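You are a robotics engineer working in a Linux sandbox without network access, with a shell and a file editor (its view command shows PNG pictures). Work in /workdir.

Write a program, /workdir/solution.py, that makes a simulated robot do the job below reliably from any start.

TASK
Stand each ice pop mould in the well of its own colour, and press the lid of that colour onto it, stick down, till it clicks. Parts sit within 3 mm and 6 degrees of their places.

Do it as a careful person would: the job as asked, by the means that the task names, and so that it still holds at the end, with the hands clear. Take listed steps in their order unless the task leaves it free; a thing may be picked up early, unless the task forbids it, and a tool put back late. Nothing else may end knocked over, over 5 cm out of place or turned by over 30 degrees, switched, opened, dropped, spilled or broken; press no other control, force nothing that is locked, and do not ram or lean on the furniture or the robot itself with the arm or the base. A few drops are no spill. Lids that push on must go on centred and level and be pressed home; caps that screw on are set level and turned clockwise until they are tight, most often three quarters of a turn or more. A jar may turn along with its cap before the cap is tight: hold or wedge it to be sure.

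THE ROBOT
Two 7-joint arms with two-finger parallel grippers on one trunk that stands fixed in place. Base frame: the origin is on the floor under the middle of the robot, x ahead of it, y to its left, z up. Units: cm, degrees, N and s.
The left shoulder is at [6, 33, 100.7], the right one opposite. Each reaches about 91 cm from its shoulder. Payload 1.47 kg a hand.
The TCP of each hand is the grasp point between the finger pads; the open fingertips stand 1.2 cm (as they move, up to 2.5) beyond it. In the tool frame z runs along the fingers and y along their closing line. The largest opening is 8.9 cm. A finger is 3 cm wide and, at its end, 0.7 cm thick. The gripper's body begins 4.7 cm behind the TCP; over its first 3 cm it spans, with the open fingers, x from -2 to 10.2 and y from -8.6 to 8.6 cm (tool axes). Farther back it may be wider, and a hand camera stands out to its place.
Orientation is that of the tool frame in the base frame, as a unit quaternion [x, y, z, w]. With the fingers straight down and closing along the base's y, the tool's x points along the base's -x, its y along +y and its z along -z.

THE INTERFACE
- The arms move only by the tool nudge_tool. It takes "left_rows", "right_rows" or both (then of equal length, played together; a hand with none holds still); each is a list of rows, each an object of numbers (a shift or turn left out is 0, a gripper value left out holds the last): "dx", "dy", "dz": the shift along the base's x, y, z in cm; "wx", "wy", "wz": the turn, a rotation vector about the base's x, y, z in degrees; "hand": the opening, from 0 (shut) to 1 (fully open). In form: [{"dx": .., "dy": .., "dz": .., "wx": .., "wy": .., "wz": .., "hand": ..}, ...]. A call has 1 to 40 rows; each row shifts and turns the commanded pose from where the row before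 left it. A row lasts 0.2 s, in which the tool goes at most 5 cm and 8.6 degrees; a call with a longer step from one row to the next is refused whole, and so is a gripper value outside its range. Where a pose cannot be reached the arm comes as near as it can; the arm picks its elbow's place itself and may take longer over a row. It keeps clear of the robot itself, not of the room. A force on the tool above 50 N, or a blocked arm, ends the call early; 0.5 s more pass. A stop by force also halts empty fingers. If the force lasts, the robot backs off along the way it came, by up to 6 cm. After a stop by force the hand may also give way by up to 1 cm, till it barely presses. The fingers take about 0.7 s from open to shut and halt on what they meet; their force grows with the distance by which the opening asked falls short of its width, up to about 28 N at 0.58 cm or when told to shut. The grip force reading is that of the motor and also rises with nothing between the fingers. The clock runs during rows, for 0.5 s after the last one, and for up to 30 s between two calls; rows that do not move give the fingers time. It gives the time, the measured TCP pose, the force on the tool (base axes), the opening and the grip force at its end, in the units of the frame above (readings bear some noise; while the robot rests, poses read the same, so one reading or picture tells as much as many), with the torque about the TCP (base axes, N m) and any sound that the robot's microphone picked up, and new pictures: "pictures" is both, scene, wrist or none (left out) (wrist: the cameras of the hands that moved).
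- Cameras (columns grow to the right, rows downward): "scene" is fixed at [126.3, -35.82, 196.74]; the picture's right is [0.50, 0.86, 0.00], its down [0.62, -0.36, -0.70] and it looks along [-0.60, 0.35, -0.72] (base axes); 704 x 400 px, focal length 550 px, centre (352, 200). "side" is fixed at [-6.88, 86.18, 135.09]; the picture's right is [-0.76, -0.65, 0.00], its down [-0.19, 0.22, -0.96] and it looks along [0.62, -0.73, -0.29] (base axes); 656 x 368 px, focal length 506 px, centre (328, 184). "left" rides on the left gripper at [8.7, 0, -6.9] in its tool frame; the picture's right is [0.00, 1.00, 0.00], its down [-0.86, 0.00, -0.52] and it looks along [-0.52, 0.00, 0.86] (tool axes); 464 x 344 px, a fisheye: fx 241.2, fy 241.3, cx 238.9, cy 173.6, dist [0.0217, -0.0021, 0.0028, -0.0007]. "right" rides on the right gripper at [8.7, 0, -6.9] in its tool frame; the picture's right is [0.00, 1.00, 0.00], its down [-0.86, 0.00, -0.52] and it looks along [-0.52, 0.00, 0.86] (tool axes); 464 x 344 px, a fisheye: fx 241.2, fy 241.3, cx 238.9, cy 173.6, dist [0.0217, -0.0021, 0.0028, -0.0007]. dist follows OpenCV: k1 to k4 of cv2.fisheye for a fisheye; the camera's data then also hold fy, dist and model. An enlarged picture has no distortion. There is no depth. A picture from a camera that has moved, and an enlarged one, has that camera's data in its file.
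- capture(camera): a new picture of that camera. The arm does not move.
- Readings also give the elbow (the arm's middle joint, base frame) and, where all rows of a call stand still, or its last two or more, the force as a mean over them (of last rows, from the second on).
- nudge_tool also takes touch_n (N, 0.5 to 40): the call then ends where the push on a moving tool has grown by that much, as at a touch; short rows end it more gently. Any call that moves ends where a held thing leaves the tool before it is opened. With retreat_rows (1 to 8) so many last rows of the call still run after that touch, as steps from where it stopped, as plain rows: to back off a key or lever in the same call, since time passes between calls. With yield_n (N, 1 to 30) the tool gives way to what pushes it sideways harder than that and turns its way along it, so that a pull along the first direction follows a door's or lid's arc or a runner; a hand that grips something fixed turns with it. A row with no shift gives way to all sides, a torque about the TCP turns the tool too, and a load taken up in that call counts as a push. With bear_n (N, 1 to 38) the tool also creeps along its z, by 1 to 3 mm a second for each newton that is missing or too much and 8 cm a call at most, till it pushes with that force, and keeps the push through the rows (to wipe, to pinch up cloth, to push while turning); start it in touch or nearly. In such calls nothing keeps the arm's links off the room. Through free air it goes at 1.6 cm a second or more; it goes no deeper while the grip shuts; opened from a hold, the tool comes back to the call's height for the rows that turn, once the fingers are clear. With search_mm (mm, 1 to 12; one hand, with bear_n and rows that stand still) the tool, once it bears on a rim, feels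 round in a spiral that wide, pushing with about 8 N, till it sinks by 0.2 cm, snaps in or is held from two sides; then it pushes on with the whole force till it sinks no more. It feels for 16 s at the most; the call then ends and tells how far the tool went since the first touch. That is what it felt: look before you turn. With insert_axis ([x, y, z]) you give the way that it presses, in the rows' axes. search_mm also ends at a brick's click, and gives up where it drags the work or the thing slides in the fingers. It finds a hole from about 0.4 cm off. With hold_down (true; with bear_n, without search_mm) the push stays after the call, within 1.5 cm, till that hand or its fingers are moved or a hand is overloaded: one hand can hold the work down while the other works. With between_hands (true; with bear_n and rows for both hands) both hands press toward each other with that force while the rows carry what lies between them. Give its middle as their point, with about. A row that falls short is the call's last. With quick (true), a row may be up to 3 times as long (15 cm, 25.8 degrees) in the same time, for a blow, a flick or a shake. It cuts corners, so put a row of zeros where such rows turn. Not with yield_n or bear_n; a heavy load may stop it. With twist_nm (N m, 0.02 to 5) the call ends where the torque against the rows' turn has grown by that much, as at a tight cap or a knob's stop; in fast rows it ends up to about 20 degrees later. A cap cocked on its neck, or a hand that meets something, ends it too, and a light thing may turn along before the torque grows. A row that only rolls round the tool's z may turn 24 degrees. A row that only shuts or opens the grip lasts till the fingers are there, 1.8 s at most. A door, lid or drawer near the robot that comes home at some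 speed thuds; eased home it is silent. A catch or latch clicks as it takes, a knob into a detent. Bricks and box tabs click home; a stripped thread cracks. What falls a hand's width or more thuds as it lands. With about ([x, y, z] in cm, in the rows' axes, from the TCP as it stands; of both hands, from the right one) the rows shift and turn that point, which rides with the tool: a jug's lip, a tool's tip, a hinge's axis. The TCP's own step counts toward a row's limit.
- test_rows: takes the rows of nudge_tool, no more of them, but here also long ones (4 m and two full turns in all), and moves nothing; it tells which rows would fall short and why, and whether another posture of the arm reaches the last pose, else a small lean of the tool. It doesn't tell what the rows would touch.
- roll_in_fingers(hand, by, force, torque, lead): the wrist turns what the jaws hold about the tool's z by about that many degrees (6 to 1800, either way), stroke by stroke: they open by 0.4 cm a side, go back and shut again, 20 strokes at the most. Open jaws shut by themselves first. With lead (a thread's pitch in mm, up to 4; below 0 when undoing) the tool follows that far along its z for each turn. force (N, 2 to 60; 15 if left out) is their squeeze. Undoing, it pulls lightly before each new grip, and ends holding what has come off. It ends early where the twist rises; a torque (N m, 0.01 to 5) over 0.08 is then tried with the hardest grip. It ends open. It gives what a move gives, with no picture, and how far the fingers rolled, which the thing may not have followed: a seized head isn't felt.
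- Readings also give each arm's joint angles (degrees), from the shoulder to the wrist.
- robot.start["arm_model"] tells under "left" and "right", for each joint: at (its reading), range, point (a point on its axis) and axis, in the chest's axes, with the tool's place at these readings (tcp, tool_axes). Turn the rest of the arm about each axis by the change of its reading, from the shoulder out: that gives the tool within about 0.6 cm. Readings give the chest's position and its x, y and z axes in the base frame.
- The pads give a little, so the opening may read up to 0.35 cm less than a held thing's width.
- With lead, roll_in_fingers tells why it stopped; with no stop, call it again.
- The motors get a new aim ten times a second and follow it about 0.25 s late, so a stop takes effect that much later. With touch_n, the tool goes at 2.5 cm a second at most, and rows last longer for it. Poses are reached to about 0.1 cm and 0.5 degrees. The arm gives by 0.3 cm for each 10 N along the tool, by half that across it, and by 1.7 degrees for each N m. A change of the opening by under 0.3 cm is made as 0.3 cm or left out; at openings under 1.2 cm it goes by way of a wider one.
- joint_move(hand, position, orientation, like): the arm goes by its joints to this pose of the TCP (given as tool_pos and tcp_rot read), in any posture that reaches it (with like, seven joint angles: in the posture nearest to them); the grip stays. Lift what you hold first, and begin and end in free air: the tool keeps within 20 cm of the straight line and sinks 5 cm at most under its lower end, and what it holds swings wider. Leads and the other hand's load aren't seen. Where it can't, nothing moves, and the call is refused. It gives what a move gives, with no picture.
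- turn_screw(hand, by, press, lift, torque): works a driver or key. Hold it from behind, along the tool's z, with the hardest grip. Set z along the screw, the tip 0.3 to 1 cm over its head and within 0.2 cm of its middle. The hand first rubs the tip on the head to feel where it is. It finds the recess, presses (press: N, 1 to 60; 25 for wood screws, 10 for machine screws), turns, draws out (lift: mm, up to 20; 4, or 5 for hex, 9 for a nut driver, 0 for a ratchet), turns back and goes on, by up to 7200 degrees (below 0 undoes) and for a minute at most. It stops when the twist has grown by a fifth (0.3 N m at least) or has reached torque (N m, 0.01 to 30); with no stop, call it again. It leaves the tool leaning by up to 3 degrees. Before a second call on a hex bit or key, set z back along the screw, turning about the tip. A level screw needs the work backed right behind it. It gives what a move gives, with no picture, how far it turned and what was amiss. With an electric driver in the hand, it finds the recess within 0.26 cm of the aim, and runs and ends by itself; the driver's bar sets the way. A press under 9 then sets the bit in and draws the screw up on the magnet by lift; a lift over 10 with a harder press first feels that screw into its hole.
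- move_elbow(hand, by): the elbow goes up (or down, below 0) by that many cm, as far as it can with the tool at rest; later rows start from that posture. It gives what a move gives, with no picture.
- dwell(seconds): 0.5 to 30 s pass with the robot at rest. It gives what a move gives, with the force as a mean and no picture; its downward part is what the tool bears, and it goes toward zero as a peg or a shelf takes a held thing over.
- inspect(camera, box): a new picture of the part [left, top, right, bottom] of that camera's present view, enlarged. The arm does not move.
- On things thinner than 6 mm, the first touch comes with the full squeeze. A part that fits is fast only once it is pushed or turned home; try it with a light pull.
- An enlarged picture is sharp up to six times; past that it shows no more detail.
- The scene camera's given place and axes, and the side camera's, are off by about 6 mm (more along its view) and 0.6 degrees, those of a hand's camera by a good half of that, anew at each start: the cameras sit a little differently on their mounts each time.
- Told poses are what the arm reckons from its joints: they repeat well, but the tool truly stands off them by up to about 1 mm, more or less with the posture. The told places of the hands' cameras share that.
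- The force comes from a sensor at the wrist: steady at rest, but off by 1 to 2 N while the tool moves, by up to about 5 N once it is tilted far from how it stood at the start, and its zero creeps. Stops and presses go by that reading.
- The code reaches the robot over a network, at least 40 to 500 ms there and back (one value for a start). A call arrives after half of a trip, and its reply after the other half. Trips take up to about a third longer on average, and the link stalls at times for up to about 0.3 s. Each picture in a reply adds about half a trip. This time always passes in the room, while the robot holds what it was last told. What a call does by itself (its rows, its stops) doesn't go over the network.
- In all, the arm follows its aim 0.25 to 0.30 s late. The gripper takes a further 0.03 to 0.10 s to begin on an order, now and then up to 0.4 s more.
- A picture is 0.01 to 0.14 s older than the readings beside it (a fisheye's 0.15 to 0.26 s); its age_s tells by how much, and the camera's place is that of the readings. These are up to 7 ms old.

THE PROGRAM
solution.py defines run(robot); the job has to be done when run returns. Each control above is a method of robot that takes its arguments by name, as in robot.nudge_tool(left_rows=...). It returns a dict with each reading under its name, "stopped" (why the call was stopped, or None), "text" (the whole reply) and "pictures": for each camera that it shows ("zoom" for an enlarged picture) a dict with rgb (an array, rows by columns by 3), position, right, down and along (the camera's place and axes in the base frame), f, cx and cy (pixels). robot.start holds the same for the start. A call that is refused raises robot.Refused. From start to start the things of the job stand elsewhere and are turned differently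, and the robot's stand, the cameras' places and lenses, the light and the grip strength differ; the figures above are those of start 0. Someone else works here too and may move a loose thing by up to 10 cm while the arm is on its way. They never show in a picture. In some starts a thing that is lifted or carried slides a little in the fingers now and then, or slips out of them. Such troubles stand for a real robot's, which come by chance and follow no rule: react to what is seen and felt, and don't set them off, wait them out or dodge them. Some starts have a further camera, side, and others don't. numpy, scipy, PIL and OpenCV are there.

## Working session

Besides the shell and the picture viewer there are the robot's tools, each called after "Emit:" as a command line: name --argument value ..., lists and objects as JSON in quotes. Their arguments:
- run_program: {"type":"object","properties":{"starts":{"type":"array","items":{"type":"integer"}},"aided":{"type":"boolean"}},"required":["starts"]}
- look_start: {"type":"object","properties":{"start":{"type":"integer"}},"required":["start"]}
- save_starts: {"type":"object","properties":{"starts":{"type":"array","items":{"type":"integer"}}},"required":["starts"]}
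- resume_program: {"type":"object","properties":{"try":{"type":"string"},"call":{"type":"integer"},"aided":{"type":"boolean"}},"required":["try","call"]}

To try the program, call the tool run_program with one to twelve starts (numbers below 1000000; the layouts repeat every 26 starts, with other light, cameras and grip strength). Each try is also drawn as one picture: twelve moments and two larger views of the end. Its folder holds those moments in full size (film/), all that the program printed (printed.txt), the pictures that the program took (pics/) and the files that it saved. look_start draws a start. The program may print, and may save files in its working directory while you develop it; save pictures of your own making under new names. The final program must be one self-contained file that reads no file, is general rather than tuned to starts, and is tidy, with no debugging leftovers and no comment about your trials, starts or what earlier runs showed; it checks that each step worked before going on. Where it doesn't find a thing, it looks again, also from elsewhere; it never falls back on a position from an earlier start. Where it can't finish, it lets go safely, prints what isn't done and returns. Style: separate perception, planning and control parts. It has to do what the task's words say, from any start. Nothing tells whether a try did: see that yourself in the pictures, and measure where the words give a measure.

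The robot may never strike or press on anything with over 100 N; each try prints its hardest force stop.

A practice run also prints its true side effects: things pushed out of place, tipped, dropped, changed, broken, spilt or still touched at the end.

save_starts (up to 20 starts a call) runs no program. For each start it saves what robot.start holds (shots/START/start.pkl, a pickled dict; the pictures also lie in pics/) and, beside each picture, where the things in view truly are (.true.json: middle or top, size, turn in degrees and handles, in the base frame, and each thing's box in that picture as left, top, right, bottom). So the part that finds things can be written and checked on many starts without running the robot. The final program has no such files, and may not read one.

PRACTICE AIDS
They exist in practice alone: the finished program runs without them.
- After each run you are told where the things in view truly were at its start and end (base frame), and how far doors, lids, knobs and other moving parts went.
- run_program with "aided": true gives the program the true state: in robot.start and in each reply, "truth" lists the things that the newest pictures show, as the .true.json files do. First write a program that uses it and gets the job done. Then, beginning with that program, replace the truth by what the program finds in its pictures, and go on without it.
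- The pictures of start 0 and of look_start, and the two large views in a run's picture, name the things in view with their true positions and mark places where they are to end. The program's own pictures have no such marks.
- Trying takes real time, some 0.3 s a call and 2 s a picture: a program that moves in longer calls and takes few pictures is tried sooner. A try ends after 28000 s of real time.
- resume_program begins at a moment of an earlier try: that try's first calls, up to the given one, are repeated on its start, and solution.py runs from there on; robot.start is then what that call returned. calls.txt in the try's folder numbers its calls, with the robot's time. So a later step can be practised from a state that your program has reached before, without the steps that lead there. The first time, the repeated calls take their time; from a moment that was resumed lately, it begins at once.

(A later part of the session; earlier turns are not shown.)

```bash
cd /workdir; cat src/e_arm.py src/f_room.py src/g_plan.py
```

```text
# =============================================================================
# Planning: the arms' kinematics
# =============================================================================

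class Arm:
    """Kinematics of one arm, for many postures at a time."""
    STIFFNESS = np.array([1500, 1500, 1000, 1000, 1000, 800, 800])  # of the joints, N m a radian
    TOOL_GIVE = np.diag([0.015, 0.015, 0.03])                       # cm for each N, in the tool's axes

    def __init__(self, start, side):
        model = start["arm_model"][side]
        chest = shift(*start["chest position"])
        chest[:3, :3] = np.array(start["chest axes"]).T
        self.rest, self.limits = np.array(model["at"]), np.array(model["range"])
        self.points, self.axes = apply(chest, model["point"]), unit(np.array(model["axis"]) @ chest[:3, :3].T)
        self.tool = shift(*apply(chest, model["tcp"]))
        self.tool[:3, :3] = Rotation.from_matrix(chest[:3, :3] @ np.array(model["tool_axes"]).T).as_matrix()
        self.shoulder = self.points[0]
        posture = np.array([-22.0, -12, 0, 88, 0, 100, 0])
        self.parked = self.forward(posture)[0][0], posture

    def may_reach(self, pose):
        return np.linalg.norm(pose[:3, 3] - 25 * pose[:3, 2] - self.shoulder) < 74

    def forward(self, joints):
        """Tool poses of the postures, and a point on each joint's axis and its direction."""
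        joints = np.atleast_2d(joints)
        poses, points, axes = np.tile(np.eye(4), (len(joints), 1, 1)), [], []
        for point, axis, angles in zip(self.points, self.axes, np.radians(joints - self.rest).T):
            points.append(poses[:, :3, :3] @ point + poses[:, :3, 3])
            axes.append(poses[:, :3, :3] @ axis)
            cross, angles = np.cross(np.eye(3), axis), angles[:, None, None]
            link = np.tile(np.eye(4), (len(joints), 1, 1))
            link[:, :3, :3] += np.sin(angles) * cross + (1 - np.cos(angles)) * (cross @ cross)
            link[:, :3, 3] = point - link[:, :3, :3] @ point
            poses = poses @ link
        return poses @ self.tool, np.stack(points, 1), np.stack(axes, 1)

    def give(self, joints):
        """The step (cm, degrees) by which the tool gives way, as a matrix on the force."""
        (tool,), (points,), (axes,) = self.forward(joints)
        levers = np.cross(axes, tool[:3, 3] - points)
        bends = levers / 100 / self.STIFFNESS[:, None]
        return np.r_[levers.T @ bends + tool[:3, :3] @ self.TOOL_GIVE @ tool[:3, :3].T, np.degrees(axes.T @ bends)]

    def sweep(self, start, end):
        """Tool poses on the joints' way from one posture to another."""
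        count = int(np.abs((end - start) * [1, 1, 1, 1, 0.5, 0.5, 0.2]).max() / 1.5) + 2
        return self.forward(np.linspace(start, end, count))[0]

    def solve(self, poses, leeway=0.0):
        """Postures with the elbow straight up that reach the poses, and their strain."""
        poses = np.reshape(poses, (-1, 4, 4))
        wrist = poses[:, :3, 3] - 25 * poses[:, :3, 2] - self.shoulder
        joints = np.tile([0.0, 15, 0, 80, 0, 80, 0], (len(poses), 1))
        joints[:, 0] = np.degrees(np.arctan2(wrist[:, 1], wrist[:, 0])) * np.sign(self.axes[0, 2])
        for _ in range(28):
            tools, points, axes = self.forward(joints)
            twist = Rotation.from_matrix(poses[:, :3, :3] @ tools[:, :3, :3].transpose(0, 2, 1)).as_rotvec()
            roll = (twist * axes[:, 6]).sum(1)
            error = np.c_[(poses[:, :3, 3] - tools[:, :3, 3]) / 30, twist]
            jacobian = np.concatenate([np.cross(axes, tools[:, None, :3, 3] - points) / 30, axes], 2)
            jacobian[:, 2] = 0
            normal = jacobian.transpose(0, 2, 1) @ jacobian + 1e-3 * np.eye(6)
            step = (jacobian @ np.linalg.solve(normal, error[..., None]))[..., 0]
            step *= np.minimum(1, 0.35 / np.maximum(np.abs(step[:, :6]).max(1, keepdims=True), 1e-9))
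            step[np.abs(roll) > 0.8] = np.eye(7)[6] * roll[np.abs(roll) > 0.8, None]
            joints += np.degrees(step)
            joints[:, 3] = np.clip(joints[:, 3], 30, 175)
            if ((np.abs(step).max(1) < 1e-4) | (joints[:, 3] == 30)).all():
                break
        joints[:, 6] = wrapped(joints[:, 6])
        return joints, np.where(np.linalg.norm(error, axis=1) < 2e-3, self.strain(joints, leeway), np.inf)

    def strain(self, joints, leeway):
        """0 for an easy posture; more near a limit, the other shoulder, a stretched elbow or a straight wrist."""
        to_limit = np.minimum(joints - self.limits[:, 0], self.limits[:, 1] - joints).min(1)
        slack = np.stack([(to_limit - 10) / 30, (joints[:, 3] - 42) / 25, (joints[:, 5] - 15) / 25,
                          (135 - np.abs(joints[:, 4])) / 30, (joints[:, 1] + 50) / 30, (68 - joints[:, 0]) / 15])
        return np.where(slack.min(0) < -leeway, np.inf, (np.maximum(1 - slack, 0) ** 2).sum(0))


# =============================================================================
# Planning: keeping clear
# =============================================================================

def surface_points(solids, spacing=0.5):
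    """Points spread over the solids' surfaces."""
    points = []
    for solid in solids:
        lower, upper = (np.r_[ring, ring[:1]] for ring in (solid.lower, solid.upper))
        around = np.r_[0, np.cumsum(np.linalg.norm(np.diff(upper, axis=0), axis=1))]
        marks = np.arange(0, around[-1], spacing)
        lower, upper = (np.stack([np.interp(marks, around, axis) for axis in ring.T], 1) for ring in (lower, upper))
        shares = np.linspace(0, 1, int((upper[0, 2] - lower[0, 2]) / spacing) + 2)
        points += [lower + share * (upper - lower) for share in shares]
        points += [(ring + ring.mean(0)) / 2 for ring in (lower, upper)]
    return np.concatenate(points)


SURFACES = {kind: surface_points(solids) for kind, solids in SHAPES.items()}
BOUNDS = {kind: np.array([(solid.corners.min(0), solid.corners.max(0)) for solid in solids])
          for kind, solids in SHAPES.items()}
PLATE_SURFACE = surface_points([PLATE])
BOX_CORNERS = np.array(list(itertools.product((0, 1), repeat=3)))


def corners_of(boxes):
    return boxes[:, BOX_CORNERS, [0, 1, 2]].reshape(-1, 3)


def hand_points(tool, opening):
    """Points spread over a hand's surface."""
    points = []
    for low, high in hand_boxes(opening):
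        grid = np.stack(np.meshgrid(*[np.linspace(a, b, int((b - a) / 1.2) + 2) for a, b in zip(low, high)]), -1)
        points.append(grid[((grid == low) | (grid == high)).any(-1)])
    return apply(tool, np.concatenate(points))


def distance_to_points(boxes, pose, points, limit=3.0):
    """Least distance of the posed boxes from the points (below zero: they overlap), up to the limit."""
    local = (points - pose[:3, 3]) @ pose[:3, :3]
    local = local[((local > boxes[:, 0].min(0) - limit) & (local < boxes[:, 1].max(0) + limit)).all(1), None]
    return np.maximum(boxes[:, 0] - local, local - boxes[:, 1]).max(2).min(initial=limit)


class Obstacles:
    """The table, the known parts and the unknown things that stand beyond them."""
    CLUTTER_HEIGHT = 11.5

    def __init__(self, scene, but=(), extra=np.zeros((0, 3))):
        self.table = scene.table
        self.far_edge = 0.0 if scene.zone is None else scene.zone[:, 0, 0].max() + 2.0
        points = [apply(piece.pose, SURFACES[piece.kind]) for piece in scene.pieces(but)]
        if scene.rack is not None and ("rack", None) not in but:
            points.append(apply(scene.rack, PLATE_SURFACE))
        self.points = np.concatenate(points + [extra])

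    def ceiling(self, pose):
        """The height above which nothing stands near the pose."""
        near = np.linalg.norm(self.points[:, :2] - pose[:2, 3], axis=1) < 14
        return self.points[near & (self.points[:, 2] < self.table + 15), 2].max(initial=self.table + 10)

    def hand_clearance(self, tools, opening):
        boxes = hand_boxes(opening)
        lowest = (np.array(tools)[:, 2] @ np.c_[corners_of(boxes), np.ones(8 * len(boxes))].T).min()
        return min([lowest - self.table] + [distance_to_points(boxes, tool, self.points) for tool in tools])

    def load_clearance(self, tools, load):
        return min(distance_to_points(BOUNDS[load.kind], tool @ load.pose, self.points) for tool in tools)

    def intrusion(self, tools, opening, load=None):
        """How far the hand or its load reaches in among the unknown things."""
        corners = corners_of(hand_boxes(opening))
        corners = corners if load is None else np.r_[corners, load.corners()]
        points = np.concatenate([apply(tool, corners) for tool in tools])
        return max(np.minimum(points[:, 0] - self.far_edge, 2 * (self.table + self.CLUTTER_HEIGHT - points[:, 2])).max(), 0)

    def passage(self, tools, opening, load=None):
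        """Least clearance of a hand and its load that pass through free air."""
        clearance = self.hand_clearance(tools, opening)
        if load is not None:
            lowest = min(load.moved(tool).corners()[:, 2].min() for tool in tools)
            clearance = min(clearance, self.load_clearance(tools, load), lowest - self.table)
        return clearance


# =============================================================================
# Planning: grasps and the ways of the hands
# =============================================================================

Grasp = namedtuple("Grasp", "cost pose width")  # the tool's pose in the part's frame
# A hand comes to the gate, where it looks, goes on to `above` and straight down to the work.
# From the height `near` over the work on it may touch something.
Visit = namedtuple("Visit", "cost posture gate above work near")
Handover = namedtuple("Handover", "cost posture gate taker_gate grasp")
Fetch = namedtuple("Fetch", "cost hand grasp visit")
Step = namedtuple("Step", "part plan relay")  # with `relay` the part's way has a stop on the table

PICK_PLAY, RELEASE_PLAY = 2.0, 0.55  # by how much the fingers are wider than the part
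TAKER_BACK = 7.0                     # how far off the lid the taking hand waits and looks


def grasp_family(cost, widths, tilts, height, depth=None):
    """Grasps across a part's sides and ends (widths), the tool tilted from the part's z.

    `height(reach)` is the TCP's place along z, given how far the fingertips reach along it.
    With `depth` the fingertips end that far beyond the part's axis, for a part that lies.
    """
    for spin, tilt in itertools.product(range(0, 360, 90), {sign * tilt for tilt in tilts for sign in (1, -1)}):
        across_ends = spin % 180 > 0
        sine, cosine = np.sin(np.radians(tilt)), np.cos(np.radians(tilt))
        if widths[across_ends] is None or tilt == -180:
            continue
        offset = 0.0 if depth is None else np.sign(sine) * (depth - 2.45 * abs(sine) - 1.5 * abs(cosine))
        pose = turn(z=spin) @ shift(offset, 0, height(2.45 * abs(cosine) + 1.5 * abs(sine))) @ turn(y=tilt)
        yield Grasp(cost + 0.5 * across_ends + (2 * sine ** 2 if depth is None else 0.0), pose, widths[across_ends])


LEANS = np.array([0, 15, 28, 40])
GRASPS = {
    "mould": [*grasp_family(0.0, (2.76, 4.56), 180 - LEANS, lambda reach: MOULD_HEIGHT - 0.2),
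              *grasp_family(2.0, (2.7, 4.45), (145, 135, 125), lambda reach: 7.3, depth=1.0),
              *grasp_family(2.0, (2.6, 4.3), (90,), lambda reach: 5.0, depth=0.9),
              *grasp_family(2.0, (2.3, 4.1), (45,), lambda reach: 1.5, depth=0.8)],
    "lid": [*grasp_family(0.0, (STICK_WIDTH, None), 180 - LEANS, lambda reach: LID_HEIGHT - 1.05),
            *grasp_family(0.0, (HANDLE_WIDTH, 3.79), LEANS, lambda reach: CAP_BACK - 0.2 - reach),
            *grasp_family(1.0, (3.48, 5.27), (70, 90, 110), lambda reach: CAP_LIP - 0.3, depth=1.3),
            *grasp_family(1.0, (STICK_WIDTH, 1.38), (70, 100, 130), lambda reach: LID_HEIGHT - 1.6, depth=1.4),
            *grasp_family(2.0, (None, 1.38), (75,), lambda reach: LID_HEIGHT - 2.6, depth=0.7)],
}


def cheapest(plans):
    return min((plan for plan in plans if plan is not None), key=lambda plan: plan.cost, default=None)


def between(start, end, spacing=1.5):
    """Poses along the straight line from one pose to another."""
    step = step_between(start, end)
    return [stepped(start, share * step) for share in np.linspace(0, 1, int(np.linalg.norm(step[:3]) / spacing) + 2)]


class RimSearch:
    """Guesses where a mould's mouth lies, from where its lid met the rim. Spots are in the lid's axes."""
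    SPOTS = np.mgrid[-0.75:0.76:0.03, -0.75:0.76:0.03].transpose(1, 2, 0)

    def __init__(self):
        distance = np.linalg.norm(self.SPOTS, axis=2)
        self.odds = np.exp(-0.5 * (distance / 0.13) ** 2) + 0.04 * np.exp(-0.5 * (distance / 0.3) ** 2)
        self.aim, self.strays = np.zeros(2), [np.zeros(2)]

    def missed(self, spot, contact):
        """Aim anew after the lid stayed up at the spot; it has to go toward the side on which it touched."""
        offsets = self.SPOTS - spot
        self.odds *= 1 - 0.85 * np.exp(-(np.linalg.norm(offsets, axis=2) / 0.09) ** 4)
        self.odds *= np.exp(5 / (3 + len(self.strays)) * unit(offsets) @ unit(contact / [2.5, 1.0]))
        self.strays.append(spot - self.aim)
        likeliest = self.SPOTS.reshape(-1, 2)[cv2.GaussianBlur(self.odds, (0, 0), 1.3).argmax()]
        self.aim = likeliest - np.mean(self.strays, 0)


def load_of(part, grasp):
    """The part as the grasp holds it, in the tool's frame."""
    return Piece(*part, inverse(grasp.pose))


class Planner:
    """Chooses hands, grasps and ways. It reads the hands' state, and moves nothing."""

    def __init__(self, scene, hands):
        self.scene, self.hands = scene, hands
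        self.unlucky = []  # gates from which a step went wrong

    def doubts(self, gates):
        """The extra cost of gates that are much like an unlucky one."""
        return sum(2.0 * (np.linalg.norm((gates - gate) * [10, 10, 10, 1], axis=(1, 2)) < 4) for gate in self.unlucky)

    def other(self, hand):
        return self.hands[1 - self.hands.index(hand)]

    # ---- through free air ----

    def route(self, hand, pose, posture):
        """A clear way for the arm's joints to take the hand to the pose, as a list of (pose, posture), or None."""
        other = self.other(hand)
        extra = [hand_points(other.pose, other.opening)] + [apply(piece.pose, SURFACES[piece.kind])
                                                            for piece in other.carried()]
        obstacles = Obstacles(self.scene, extra=np.concatenate(extra))
        vias = np.array([hand.pose, hand.arm.forward((hand.joints + posture) / 2)[0][0], pose])
        vias[1, :3, 3] = (hand.pose[:3, 3] + pose[:3, 3]) / 2
        vias[:, :2, 3] += 5 * unit(hand.arm.shoulder[:2] - vias[:, :2, 3])
        vias[:, 2, 3] += 6
        first, middle, last = ([stop] if np.isfinite(strain) else [] for *stop, strain in zip(vias, *hand.arm.solve(vias)))
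        best, widest = None, 0.5
        for stops in ([], middle, first, last, first + last, first + middle + last, first + [hand.arm.parked] + last):
            stops = stops + [(pose, posture)]
            corners = [hand.joints] + [stop[1] for stop in stops]
            legs = [hand.arm.sweep(start, end) for start, end in zip(corners, corners[1:])]
            if all(leg[:, 2, 3].min() > min(leg[0, 2, 3], leg[-1, 2, 3]) - 4.5 for leg in legs):
                tools = np.concatenate(legs)
                clearance = (obstacles.passage(tools, hand.opening, hand.load)
                             - obstacles.intrusion(tools, hand.opening, hand.load))
                if clearance > 1.4:
                    return stops
                if clearance > widest:
                    best, widest = stops, clearance
        return best

    def viewpoints(self, hand, eyes, target):
        """Ways (cost, pose, posture) to look at the target from one of the eyes, the easiest first."""
        poses = []
        for eye in eyes:
            along = unit(np.subtract(target, eye))
            right = unit(np.cross(along, [1, 0, 0]))
            camera = shift(*eye)
            camera[:3, :3] = np.c_[right, np.cross(along, right), along]
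            poses += [camera @ turn(z=roll) @ inverse(CAMERA) for roll in range(0, 360, 30)]
        postures, strains = hand.arm.solve(poses)
        costs = strains + np.abs(postures - hand.joints).max(1) / 300
        obstacles = Obstacles(self.scene)
        return [(costs[k], poses[k], postures[k]) for k in np.argsort(costs) if np.isfinite(costs[k])
                and obstacles.passage([poses[k] @ shift(z=2)], hand.opening, hand.load) > 2
                and obstacles.intrusion([poses[k] @ shift(z=2)], hand.opening, hand.load) == 0
                and (hand.load is None or self.scene.within_zone(hand.load.moved(poses[k]).middle()) > -2)]

    def calibration_stops(self, hand, count=5):
        """Stops from which the camera sees the rack, turned as differently as can be."""
        middle = self.scene.rack[:3, 3]
        eyes = [middle + [x, y, 31] for x in (-22, -11, 0, 9) for y in (-22, -11, 0, 11, 22)]
        options = self.viewpoints(hand, eyes, middle)
        options = [option for option in options if option[0] < options[0][0] + 1.0]
        chosen = options[:1]
        while 0 < len(chosen) < count:
            chosen.append(max(options, key=lambda option: min(
                np.linalg.norm((option[1] @ CAMERA - taken[1] @ CAMERA)[:3, :3] * [1, 0, 3]) for taken in chosen)))
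        return [option[1:] for option in sorted(chosen, key=lambda option: option[2][6])]

    # ---- down to the work ----

    def visit(self, hand, works, load, opening, around, socket=0.0, sight=None):
        """The best visit to one of the tool poses, with the load one way and open fingers the other.

        The load comes straight down from above the height `socket`. `sight` is a piece that
        the camera should see from the gate.
        """
        ways, nears, fingers = [], [], corners_of(hand_boxes(opening))
        for work in works:
            if work[2, 2] > -0.5 or not hand.arm.may_reach(work):
                continue
            part, tips = load.moved(work).corners()[:, 2], apply(work, fingers)[:, 2].min()
            free = max(part.max() - tips, socket - part.min()) + 1.0
            full = max(around.ceiling(work) + 2.0 - min(part.min(), tips), free)
            inward = unit(hand.arm.shoulder[:2] - work[:2, 3])
            for pull, rise in ((0, full), (6, full), (6, (free + full) / 2), (6, free), (11, (free + full) / 2), (11, free)):
                ways.append((shift(*pull * inward, full) @ work, shift(z=rise) @ work, work))
                nears.append(free)
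        if not ways:
            return None
        postures, strains = hand.arm.solve(ways)
        postures, ways = postures.reshape(-1, 3, 7), np.array(ways)
        costs = (strains.reshape(-1, 3) @ [0.4, 0.4, 0.7] + np.abs(postures[:, 0] - hand.joints).max(1) / 600
                 + 0.03 * np.linalg.norm(ways[:, 0, :3, 3] - ways[:, 1, :3, 3], axis=1) + self.doubts(ways[:, 0]))
        costs[np.abs(postures - postures[:, :1]).max((1, 2)) > 70] = np.inf
        best = None
        for k in np.argsort(costs):
            if costs[k] >= (np.inf if best is None else best.cost):
                break
            gate, above, work = ways[k]
            down, across = between(above, work), between(gate, above)
            brush = 0.0 if socket else 1.2  # a part on the table may lie against another
            tight = min(around.hand_clearance(down, opening), around.load_clearance(down, load) + brush)
            wide = around.passage(across, opening, load)
            if tight > (-0.15 if socket else 0.15) and wide > 0.7:
                cost = (costs[k] + 0.6 * max(1.0 - tight, 0) + 0.5 * max(1.8 - wide, 0)
                        + 0.3 * around.intrusion(ways[k], opening, load))
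                if sight is not None:
                    cost += 3 * self.unseen(sight, gate, opening, load if socket else None)
                best = cheapest([best, Visit(cost, postures[k, 0], gate, above, work, nears[k])])
        return best

    def unseen(self, piece, tool, opening, load):
        """The share of the piece's rim that the camera can't see from the tool pose."""
        rim, camera = apply(piece.pose, piece.solids[0].upper), tool @ CAMERA
        pieces = self.scene.pieces(but=[piece.part]) + ([] if load is None else [load.moved(tool)])
        covered = hidden(rim, camera[:3, 3], hand_screens(tool, opening) + solids_of(pieces), 0.2)
        return (covered | (unit(rim - camera[:3, 3]) @ camera[:3, 2] < 0.8)).mean()

    def seat_visit(self, hand, load, width):
        """A visit that brings the load to its place."""
        seat = self.scene.seat(load.part)
        works = [seat.pose @ turn(z=spin) @ inverse(load.pose) for spin in (0, 180)]
        around = Obstacles(self.scene, but=[load.part, ("well", load.colour), ("mould", load.colour), ("rack", None)])
        if load.kind == "mould":
            return self.visit(hand, works, load, width + RELEASE_PLAY, around, self.scene.table + WELL_HEIGHT)
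        mould = self.scene.seat(("mould", load.colour))
        return self.visit(hand, works, load, width + RELEASE_PLAY, around, mould.corners()[:, 2].max(), mould)

    def free_spots(self, part, room):
        """Places on the table with that much room around them, those handy for both arms first."""
        outline = self.scene.zone[:, 0]
        grid = np.mgrid[outline[:, 0].min():outline[:, 0].max():2, outline[:, 1].min():outline[:, 1].max():2]
        points, spots = Obstacles(self.scene, but=[part]).points[:, :2], []
        for spot in sorted(grid.reshape(2, -1).T, key=lambda spot: np.hypot(spot[0], abs(spot[1]) + 30)):
            if (self.scene.within_zone(spot) > room / 2 and np.linalg.norm(points - spot, axis=1).min() > room
                    and all(np.linalg.norm(spot - taken) > 5 for taken in spots)):
                spots.append(spot)
        return spots

    def rest_visits(self, hand, load, width):
        """Visits that put the load down on a free spot, standing if it can be."""
        around = Obstacles(self.scene, but=[load.part])
        for rest, room in zip(RESTS[load.kind], (4.5, 6.5)):
            for spot in self.free_spots(load.part, room)[:4]:
                bases = [shift(*spot, self.scene.table) @ turn(z=angle) @ rest for angle in range(0, 360, 30)]
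                visits = [self.visit(hand, [base @ turn(z=spin) @ inverse(load.pose) for spin in (0, 180)],
                                     load, width + PICK_PLAY, around) for base in bases]
                yield from sorted(filter(None, visits), key=lambda visit: visit.cost)[:4]

    def release_visit(self, hand):
        """A visit on which the hand is rid of its load, however that sits in the fingers, or None."""
        load, opening = hand.load, hand.opening + PICK_PLAY
        height = self.scene.table + max(load.corners()[:, 2].max(), finger_reach(hand.opening) + 0.5)
        visits = (self.visit(hand, [shift(*spot, height) @ turn(z=angle) @ turn(y=180) for angle in range(0, 360, 30)],
                             load, opening, Obstacles(self.scene))
                  for room in (7.0, 5.0, 3.0) for spot in self.free_spots(load.part, room))
        return next(filter(None, itertools.chain(self.rest_visits(hand, load, hand.opening), visits)), None)

    # ---- from hand to hand ----

    def handover(self, giver, load, width, grasp):
        """Where the giver should hold the lid for the other hand to take it with the grasp."""
        taker, opening = self.other(giver), grasp.width + PICK_PLAY
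        ahead = min(self.scene.zone[:, 0, 0].mean(), 58.0)
        axis = 90 if giver.side == "right" else -90
        lids = np.array([shift(ahead, 0, self.scene.table + rise) @ turn(z=swing) @ turn(x=axis + tip) @ turn(z=roll)
                         for rise in (22, 26) for swing in (-25, 0, 25) for tip in (-25, 0, 25)
                         for roll in range(0, 360, 45)])
        gives = lids @ inverse(load.pose)
        postures, strains = giver.arm.solve(gives)
        obstacles, best = Obstacles(self.scene, but=[load.part]), None
        giver_points = hand_points(inverse(load.pose), width + PICK_PLAY)
        for pose in (grasp.pose, turn(z=180) @ grasp.pose):
            if distance_to_points(hand_boxes(opening), pose, giver_points) < 0.6:
                continue
            takes = np.stack([lids @ pose, lids @ pose @ shift(z=-TAKER_BACK)], 1)
            taker_postures, taker_strains = taker.arm.solve(takes)
            costs = (strains + taker_strains.reshape(-1, 2).max(1) + 0.08 * (lids[:, 2, 3] - lids[:, 2, 3].min()) + self.doubts(gives)
                     + (np.abs(postures - giver.joints).sum(1) + np.abs(taker_postures[::2] - taker.arm.parked[1]).sum(1)) / 900)
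            for k in np.argsort(costs):
                if costs[k] >= (np.inf if best is None else best.cost):
                    break
                if (obstacles.passage([gives[k], gives[k] @ shift(z=-TAKER_BACK)], width + PICK_PLAY, load) > 2.5
                        and obstacles.passage(takes[k], opening) > 2.5):
                    best = Handover(costs[k], postures[k], gives[k], takes[k, 1], grasp._replace(pose=pose))
        return best

    # ---- whole ways of a part ----

    def seat_grasps(self, hand, part):
        """The grasps with which the hand could seat the part, each with the whole cost, best first."""
        visits = [(grasp, self.seat_visit(hand, load_of(part, grasp), grasp.width)) for grasp in GRASPS[part[0]]
                  if grasp.pose[0, 1] + grasp.pose[1, 1] > 0]  # the others are these, turned by half
        return sorted((grasp._replace(cost=grasp.cost + visit.cost) for grasp, visit in visits if visit),
                      key=lambda grasp: grasp.cost)

    def onward(self, hand, load, width, relays, takers):
        """The next step for a held part on a way with that many stops on the table, or None.

        `takers` holds for each hand its grasps for seating the part, if that is a lid.
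        """
        if relays:
            return next((visit for visit in self.rest_visits(hand, load, width)
                         if self.fetch(load.moved(visit.work), relays - 1, takers, tries=1)), None)
        plan = self.seat_visit(hand, load, width)
        for grasp in takers[self.other(hand)][:4]:
            if plan is None:
                plan = self.handover(hand, load, width, grasp)
                plan = plan and plan._replace(cost=plan.cost + grasp.cost)
        return plan

    def fetch(self, piece, relays, takers, tries):
        """The best of so many picks that get the piece on a way with that many stops, or None."""
        around = Obstacles(self.scene, but=[piece.part])
        picks = []
        for hand, grasp in itertools.product(self.hands, GRASPS[piece.kind]):
            if relays or piece.kind == "mould" or takers[hand] or takers[self.other(hand)]:
                visit = self.visit(hand, [piece.pose @ grasp.pose], load_of(piece.part, grasp),
                                   grasp.width + PICK_PLAY, around, sight=piece)
                picks += [Fetch(grasp.cost + visit.cost, hand, grasp, visit)] if visit else []
        plans = []
        for pick in sorted(picks, key=lambda pick: pick.cost):
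            step = self.onward(pick.hand, load_of(piece.part, pick.grasp), pick.grasp.width, relays, takers)
            plans += [pick._replace(cost=pick.cost + step.cost)] if step else []
            if len(plans) == tries:
                break
        return cheapest(plans)

    def next_step(self, parts):
        """The next step for the first of the parts that needs the fewest stops; None if none has a way."""
        holder = next((hand for hand in self.hands if hand.load is not None), None)
        for relays, part in itertools.product(range(3), parts):
            takers = {hand: self.seat_grasps(hand, part) if part[0] == "lid" else [] for hand in self.hands}
            if holder is None:
                plan = self.fetch(self.scene.loose[part], relays, takers, tries=1 if relays else 8)
            else:
                plan = self.onward(holder, holder.load, holder.opening, relays, takers)
            if plan is not None:
                return Step(part, plan, relays > 0)
        return None
```

```bash
cd /workdir; cat src/h_hand.py src/i_job.py
```

```text
# =============================================================================
# Control: one hand
# =============================================================================

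class Setback(Exception):
    """A step did not work out; the job looks at the table again and goes on from there."""


class Hand:
    """Moves one hand and keeps track of its pose and of what it holds."""

    def __init__(self, robot, side):
        self.robot, self.side = robot, side
        self.arm = Arm(robot.start, side)
        self.lens = View(robot.start["pictures"][side])
        self.mount = None     # correction of the camera's told pose, once it is calibrated
        self.load = None      # the held piece, in the tool's frame
        self.held_width = 0.0
        self.way_out = []     # poses by which the hand leaves its present work
        self.clicked = False  # whether a click was heard since the fingers last shut
        self.read(robot.start)
        self.pose = self.measured

    def read(self, reply):
        self.joints, self.force, self.torque, self.opening, position, rotation = (
            np.array(reply[f"{self.side}_{name}"], float)[()]
            for name in ("joint angles", "wrist_force", "wrist_torque", "opening", "tool_pos", "tcp_rot"))
        self.measured = shift(*position)
        self.measured[:3, :3] = Rotation.from_quat(rotation).as_matrix()
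        self.settled = False

    def carried(self):
        """The held piece in the base frame, as a list."""
        return [] if self.load is None else [self.load.moved(self.pose)]

    # ---- moving ----

    def command(self, target, control, **arguments):
        """Call a control that is to end at the target pose; returns whether it was stopped early."""
        reply = control(**arguments)
        self.read(reply)
        self.pose = self.measured if reply["stopped"] else target
        self.clicked |= bool(re.search("heard:.*(snap|click)", reply["text"]))
        if self.load is not None and self.opening < 0.45 * self.held_width:
            lost, self.load, self.pose = self.load, None, self.measured
            raise Setback(f"the {lost.colour} {lost.kind} slipped out of the {self.side} hand")
        return bool(reply["stopped"])

    def glide(self, poses, pace=2.5, opening=None, **options):
        """Go straight from pose to pose at that many cm a row, and set the fingers on the way."""
        rows = []
        for start, end in zip([self.pose] + poses, poses):
            step = step_between(start, end)
            count = int(max(np.linalg.norm(step[:3]) / pace, np.linalg.norm(step[3:]) / 5)) + 1
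            rows += [dict(zip(("dx", "dy", "dz", "wx", "wy", "wz"), map(float, step / count)))] * count
        if opening is not None:
            rows[0] = dict(rows[0], hand=float(min(opening / FULL_OPENING, 1.0)))
        return any(self.command(poses[-1], self.robot.nudge_tool, **{f"{self.side}_rows": rows[k:k + 40]}, **options)
                   for k in range(0, len(rows), 40))

    def expect(self, target):
        distance, angle = gap_between(self.measured, target)
        if distance > 0.8 or angle > 3:
            self.pose = self.measured
            raise Setback(f"the {self.side} hand stopped {distance:.1f} cm and {angle:.0f} degrees short")

    def move(self, poses, opening=None):
        self.glide(poses, opening=opening)
        self.expect(poses[-1])

    def travel(self, stops):
        """Go by the joints from stop to stop."""
        for pose, posture in stops:
            try:
                self.command(pose, self.robot.joint_move, hand=self.side, position=pose[:3, 3].tolist(),
                             orientation=Rotation.from_matrix(pose[:3, :3]).as_quat().tolist(), like=posture.tolist())
            except self.robot.Refused:
                self.glide(list(self.arm.sweep(self.joints, posture)[1:-1]) + [pose], pace=4.0)
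            self.expect(pose)

    def back_out(self):
        way, self.way_out = self.way_out, []
        if way:
            self.move(way)

    # ---- touching ----

    def glide_true(self, target, pace, **options):
        """Go to the target, making up first for what the arm stands off its aim."""
        aim, self.pose = self.pose, self.measured
        return self.glide([aim, target], pace, **options)

    def feel(self, target):
        """Go straight toward the target till something is in the way; returns how much of the way is left."""
        for _ in range(3):
            start = self.pose
            if not self.glide_true(target, 0.5, touch_n=3.0):
                self.expect(target)
                return 0.0
            left = gap_between(self.pose, target)[0]
            if left < 0.9 or gap_between(start, self.pose)[0] < 0.25:
                break
        return left

    def set_on(self, target, push):
        """Go to the target and so much further that the tool would push on it with that force."""
        self.glide_true(stepped(target, self.arm.give(self.joints) @ push), 0.4)

    def contact(self, point, zero):
        """Where, seen from the point, the load is pushed; `zero` is the force and torque without a push."""
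        force, torque = self.force - zero[0], 100 * (self.torque - zero[1])
        return np.cross(force, torque - np.cross(point - self.measured[:3, 3], force)) / (force @ force + 1)

    def press_till_click(self, axis, zero):
        """Push along the axis, harder step by step and never sideways, then ease off."""
        for push in (15, 25, 34, 42):
            step = self.arm.give(self.joints) @ (push * axis + self.force - zero[0])
            if self.glide([stepped(self.pose, step)], 0.5) or self.clicked:
                break
        self.glide([self.measured], 1.0)

    # ---- the fingers ----

    def set_fingers(self, opening):
        rows = [{"hand": float(min(opening / FULL_OPENING, 1.0))}]
        self.command(self.pose, self.robot.nudge_tool, **{f"{self.side}_rows": rows})

    def open(self, opening):
        self.load = None
        if abs(self.opening - min(opening, FULL_OPENING)) > 0.3:
            self.set_fingers(opening)

    def grip(self, load, width):
        """Shut the fingers on the load; they open again if they don't meet its width."""
        self.set_fingers(0.0)
        if not max(width - 0.5, 0.5 * width) < self.opening < width + 0.45:
            met = self.opening
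            self.open(width + PICK_PLAY)
            raise Setback(f"the fingers shut to {met:.1f} cm on the {load.colour} {load.kind}")
        self.load, self.held_width, self.clicked = load, self.opening, False

    # ---- the camera ----

    def look(self, points=None, screens=()):
        """A view from the hand's camera: all of it, or enlarged around the points."""
        if not self.settled:
            time.sleep(0.4)
            self.settled = True
        mount = np.eye(4) if self.mount is None else self.mount
        if points is None:
            picture = self.robot.capture(camera=self.side)["pictures"][self.side]
        else:
            pixels = self.lens.project(points, self.pose @ CAMERA @ mount)
            half = np.clip(0.55 * np.ptp(pixels, axis=0).max() + 14, 40, self.lens.size.min() // 2 - 1)
            middle = np.clip((pixels.min(0) + pixels.max(0)) / 2, half, self.lens.size - half)
            corner, size = (middle - half).astype(int), int(2 * half)
            box = [*corner.tolist(), *(corner + size).tolist()]
            picture = self.robot.inspect(camera=self.side, box=box)["pictures"]["zoom"]
        self.pose = camera_pose(picture) @ inverse(CAMERA)
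        return View(picture, mount, hand_screens(self.pose, self.opening) + list(screens))


# =============================================================================
# Control: the job
# =============================================================================

class Job:
    # The effort that a part may take in all, and in one hold; a step counts 1 and a setback 4.
    EFFORT, HOLD_EFFORT = 64, 16
    PROBES = 24  # how often a lid is set on its mould's rim before the hand looks again
    # Where the camera looks over the table from (x, y), and where it looks again if need be.
    LOOKOUTS = (((50, 34), (50, 16), (50, -2), (50, -18), (48, -34)),
                ((62, 42), (38, 45), (62, 18), (62, -18), (38, -48), (62, -45)))

    def __init__(self, robot):
        self.hands = [Hand(robot, side) for side in HANDS]
        self.refused = robot.Refused
        self.scene = Scene()
        self.planner = Planner(self.scene, self.hands)
        self.efforts = Counter()
        self.effort_at_pick = 0

    @property
    def holder(self):
        return next((hand for hand in self.hands if hand.load is not None), None)

    # ---- moving ----

    def travel(self, hand, pose, posture):
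        if max(gap_between(hand.pose, pose)) < 0.8:
            return
        stops = self.planner.route(hand, pose, posture)
        if stops is None and hand.pose[2, 3] < self.scene.table + 20:
            hand.move([shift(z=self.scene.table + 22 - hand.pose[2, 3]) @ hand.pose])
            stops = self.planner.route(hand, pose, posture)
        if stops is None:
            raise Setback(f"the {hand.side} hand has no clear way")
        hand.travel(stops)

    def park(self, hand):
        self.travel(hand, *hand.arm.parked)

    def go_alone(self, hand, pose, posture):
        self.park(self.planner.other(hand))
        self.travel(hand, pose, posture)

    # ---- looking ----

    def look_around(self, lookouts):
        views, table = [], self.scene.table
        for x, y in lookouts:
            hand = self.holder or self.hands[y < 0]
            eyes = [(x, y, table + 38), (x - 8, y, table + 36)] + [(x + 5, 0.6 * y, table + 38)] * (hand is self.holder)
            options = self.planner.viewpoints(hand, eyes, (max(x, 58), y, table))
            if options:
                self.go_alone(hand, *options[0][1:])
                views.append((hand, hand.look(screens=solids_of(hand.carried()))))
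        return views

    def calibrate(self, hand):
        views = []
        for stop in self.planner.calibration_stops(hand):
            self.go_alone(hand, *stop)
            views.append(hand.look(self.scene.rack_corners()))
        if len(views) < 3:
            raise Setback(f"the {hand.side} camera can't get a view of the rack")
        rough = Search(views).polish(WELLS, self.scene.rack, np.diag([0.4, 0.4, 0.3, 0, 0, 2])[[0, 1, 2, 5]])
        mount, rack, share = calibrate(views, rough, [])
        if share < MEASURED:
            raise Setback(f"the {hand.side} camera's views of the rack don't agree")
        hand.mount, self.scene.rack = mount, rack

    def survey(self, thorough):
        """Find the rack and all parts; the cameras are calibrated on the rack the first time."""
        views, missing = [], None
        for lookouts in [sum(self.LOOKOUTS, ())] if thorough else self.LOOKOUTS:
            views += self.look_around(lookouts)
            if not self.scene.find_rack([view for _, view in views]):
                continue
            for hand in self.hands[::-1]:
                if hand.mount is None:
                    self.calibrate(hand)
            for hand, view in views:
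                view.pose = view.told @ hand.mount
            wanted = [part for part in self.undone() if self.holder is None or part != self.holder.load.part]
            missing = self.scene.find_parts([view for _, view in views], wanted)
            if not missing:
                break
        if missing is None:
            raise Setback("the rack is not to be seen")
        if self.scene.zone is None:
            self.scene.mark_zone()

    def check_surroundings(self, hand):
        for kind, colour in self.scene.gone(hand.look(screens=solids_of(hand.carried()))):
            self.scene.forget((kind, colour))
            raise Setback(f"the {colour} {kind} is no longer where it was")

    def check_load(self, holder, viewer):
        """Measure with the viewer's camera how the held part sits in the holder's fingers."""
        screens = [] if viewer is holder else hand_screens(holder.pose, holder.opening)
        guess, others = holder.load, self.scene.pieces()
        for widen in (False, True):
            if widen:
                guess = find_load(viewer.look(screens=screens), holder.pose, guess, others)
            view = viewer.look(guess.moved(holder.pose).corners(), screens)
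            load = measure_load(view, holder.pose, guess, others)
            if load is not None:
                holder.load = load
                return
        raise Setback(f"the {guess.colour} {guess.kind} isn't seen in the fingers as it should be")

    def check_seated(self, hand, part):
        """The measured pose of a part that should be in its place."""
        piece = self.scene.seat(part)
        outline = piece.corners() if part[0] == "lid" else apply(piece.pose, piece.solids[0].upper)
        pose = self.scene.measure_seated(hand.look(outline), part, hand.carried())
        if pose is None:
            if part[0] == "mould":  # a lid that has clicked can't have come off
                self.scene.forget(part)
            raise Setback(f"the {part[1]} {part[0]} isn't seen in its place")
        return pose

    def check_place(self, hand, part):
        """Measure the pose at which the part will first touch its place."""
        if part[0] == "lid":
            return self.check_seated(hand, ("mould", part[1])) @ shift(z=MOULD_HEIGHT + LID_TOUCH) @ turn(x=180)
        if not self.scene.measure_rack(hand.look(self.scene.rack_corners()), hand.carried()):
            raise Setback("the rack isn't seen where it was")
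        return self.scene.seat(part).pose

    # ---- to the work and back ----

    def arrive(self, hand, visit):
        self.go_alone(hand, visit.gate, visit.posture)
        self.check_surroundings(hand)
        if hand.load is not None:
            self.check_load(hand, hand)

    @staticmethod
    def approach(hand, visit, work, opening=None):
        """Go to just over the corrected work pose; returns False if that needs a new plan."""
        distance, angle = gap_between(visit.work, work)
        above = shift(*visit.above[:3, 3] - visit.work[:3, 3]) @ work
        if distance > 1.2 or angle > 12 or not np.isfinite(hand.arm.solve([above, work], leeway=0.2)[1]).all():
            return False
        way_in = [] if hand.way_out else [above, above]
        hand.way_out = [above, visit.gate] if gap_between(above, visit.gate)[0] > 2 else [above]
        hand.move(way_in + [shift(z=visit.near) @ work], opening)
        return True

    def bring(self, hand, visit, goal):
        """Bring the load to just over the goal. Returns the tool's pose for the goal, or None for a new plan."""
        for _ in range(3):
            load = hand.load
            work = goal @ inverse(load.pose)
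            if not self.approach(hand, visit, work):
                break
            self.check_load(hand, hand)
            if np.linalg.norm(hand.load.corners() - load.corners(), axis=1).max() < 0.3:  # it hasn't slid
                hand.load = load
                return work
        return None

    @staticmethod
    def take(hand, work, part, grasp):
        hand.open(grasp.width + PICK_PLAY)
        if hand.feel(work) > 0.3:
            raise Setback(f"the fingers met something on their way to the {part[1]} {part[0]}")
        hand.grip(load_of(part, grasp), grasp.width)

    @staticmethod
    def lower(hand, work, beyond):
        """Lower the load to the work pose, or till it touches up to so far beyond it."""
        height = hand.feel(shift(z=-beyond) @ work) - beyond
        if height > 0.6:
            raise Setback(f"the {hand.load.colour} {hand.load.kind} met something {height:.1f} cm too high")

    def press_on(self, hand, work):
        """Set the lid on lightly here and there till it drops over its mould's rim, then press it home."""
        lid, depth = work @ hand.load.pose, CAP_LIP - LID_TOUCH
        axis, lift = lid[:3, 2], shift(*-2.2 * depth * lid[:3, 2])
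        self.lower(hand, lift @ work, 0.0)
        zero, search, spot = (hand.force, hand.torque), RimSearch(), work
        hand.clicked, on_rim = False, 0.4 * depth  # a lid that stays higher than this is on the rim
        for _ in range(self.PROBES):
            hand.set_on(spot, 6 * axis)
            lip = apply(hand.measured @ hand.load.pose, [0, 0, CAP_LIP])
            place = apply(inverse(lid), lip)
            height = CAP_LIP - place[2]
            if hand.clicked or height < on_rim:
                hand.press_till_click(axis, zero)
                break
            if height > on_rim + 1.2 * depth:  # the earlier, lower spots were not on the rim
                search = RimSearch()
            on_rim = max(on_rim, height - 0.6 * depth)
            search.missed(place[:2], hand.contact(lip, zero) @ lid[:3, :2])
            last, spot = spot, shift(*lid[:3, :2] @ search.aim) @ work
            hand.glide([lift @ last, lift @ spot], 1.5)
        if not hand.clicked:
            raise Setback(f"the {hand.load.colour} lid didn't click")

    # ---- the steps ----

    def pick(self, part, hand, grasp, visit):
        self.arrive(hand, visit)
        if not self.scene.measure_loose(hand.look(self.scene.loose[part].corners()), part):
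            self.scene.forget(part)
            raise Setback(f"the {part[1]} {part[0]} isn't seen where it was")
        work = self.scene.loose[part].pose @ grasp.pose
        if self.approach(hand, visit, work, grasp.width + PICK_PLAY):
            self.take(hand, work, part, grasp)
            self.scene.forget(part)
            self.effort_at_pick = self.efforts[part]
            hand.back_out()

    def pass_over(self, plan):
        giver, grasp = self.holder, plan.grasp
        taker = self.planner.other(giver)
        self.go_alone(giver, plan.gate, plan.posture)
        self.travel(taker, plan.taker_gate, taker.arm.solve(plan.taker_gate)[0][0])
        self.check_load(giver, taker)
        work = giver.carried()[0].pose @ grasp.pose
        distance, angle = gap_between(work @ shift(z=-TAKER_BACK), plan.taker_gate)
        if distance > 3 or angle > 12:
            return
        taker.way_out = [work @ shift(z=-TAKER_BACK)]
        taker.move([work @ shift(z=-4.2)], grasp.width + PICK_PLAY)
        self.take(taker, work, giver.load.part, grasp)
        taker.way_out, giver.way_out = [], [giver.pose @ shift(z=-TAKER_BACK)]
        giver.open(giver.opening + PICK_PLAY)
        giver.back_out()
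        self.park(giver)

    def leave(self, hand):
        """Let go of the load on the table."""
        piece = hand.load.moved(hand.measured)
        self.scene.loose[piece.part] = piece
        hand.open(hand.opening + PICK_PLAY)
        hand.back_out()

    def put_down(self, visit):
        hand = self.holder
        goal = visit.work @ hand.load.pose
        self.arrive(hand, visit)
        work = self.bring(hand, visit, goal)
        if work is not None:
            self.lower(hand, work, 0.3)
            self.leave(hand)

    def release(self, hand):
        """Be rid of the load on a free spot, going by touch alone."""
        visit = self.planner.release_visit(hand)
        if visit is None:
            raise Setback("there is no free spot on the table")
        self.go_alone(hand, visit.gate, visit.posture)
        self.approach(hand, visit, visit.work)
        hand.feel(shift(z=-0.5) @ visit.work)
        self.leave(hand)

    def seat(self, visit):
        hand, scene = self.holder, self.scene
        part = hand.load.part
        within = inverse(scene.seat(part).pose) @ visit.work @ hand.load.pose  # one way round or the other
        self.arrive(hand, visit)
        work = self.bring(hand, visit, self.check_place(hand, part) @ within)
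        if work is None:
            return
        if part[0] == "mould":
            self.lower(hand, work, 0.5)
        else:
            self.press_on(hand, work)
        hand.open(hand.opening + RELEASE_PLAY)
        scene.seated.add(part)
        self.planner.unlucky.clear()
        hand.back_out()
        self.check_seated(hand, part)

    def advance(self, part, plan, relay):
        try:
            if plan is None:
                self.release(self.holder)
            elif isinstance(plan, Fetch):
                self.pick(part, plan.hand, plan.grasp, plan.visit)
            elif isinstance(plan, Handover):
                self.pass_over(plan)
            elif relay:
                self.put_down(plan)
            else:
                self.seat(plan)
        except Setback:
            if plan is not None and part not in self.scene.seated:
                self.planner.unlucky.append(plan.visit.gate if isinstance(plan, Fetch) else plan.gate)
            raise

    # ---- the whole job ----

    def undone(self):
        return [part for part in PARTS if part not in self.scene.seated]

    def ready(self, part):
        return self.efforts[part] < self.EFFORT and (part[0] == "mould" or ("mould", part[1]) in self.scene.seated)

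    def next_step(self):
        """The next step, or None. A step without a plan puts the held part away."""
        if self.holder is not None:
            part = self.holder.load.part
            hopeful = self.ready(part) and self.efforts[part] < self.effort_at_pick + self.HOLD_EFFORT
            return hopeful and self.planner.next_step([part]) or Step(part, None, True)
        parts = [part for part in self.undone() if part in self.scene.loose and self.ready(part)]
        steps = (self.planner.next_step([part for part in parts if part[0] == kind]) for kind in ("mould", "lid"))
        return next(filter(None, steps), None)

    def run(self):
        """Work till all is done or nothing more can be; returns the parts that are not in place."""
        setbacks, known, stuck = 0, False, 0
        while self.undone() and stuck < 2 and max(self.efforts.values(), default=0) < 1.5 * self.EFFORT:
            step, undone = None, len(self.undone())
            try:
                for hand in self.hands:
                    hand.back_out()
                if not known:
                    self.survey(thorough=stuck > 0 or setbacks > 2)
                step = self.next_step()
                known, stuck = step is not None, 0 if step else stuck + 1
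                if step is not None:
                    self.efforts[step.part] += 1
                    self.advance(*step)
            except (Setback, self.refused) as setback:
                print(f"Setback: {setback}.")
                self.efforts[step and step.part] += 4
                setbacks, known = setbacks + 1, False
            if len(self.undone()) < undone:
                setbacks = 0
        for hand in self.hands:
            with contextlib.suppress(Setback, self.refused):
                hand.back_out()
                if hand.load is not None:
                    self.release(hand)
                self.park(hand)
        return self.undone()


def run(robot):
    undone = Job(robot).run()
    print("Not done: " + ", ".join(f"{colour} {kind}" for kind, colour in undone) if undone else "All done.")
```

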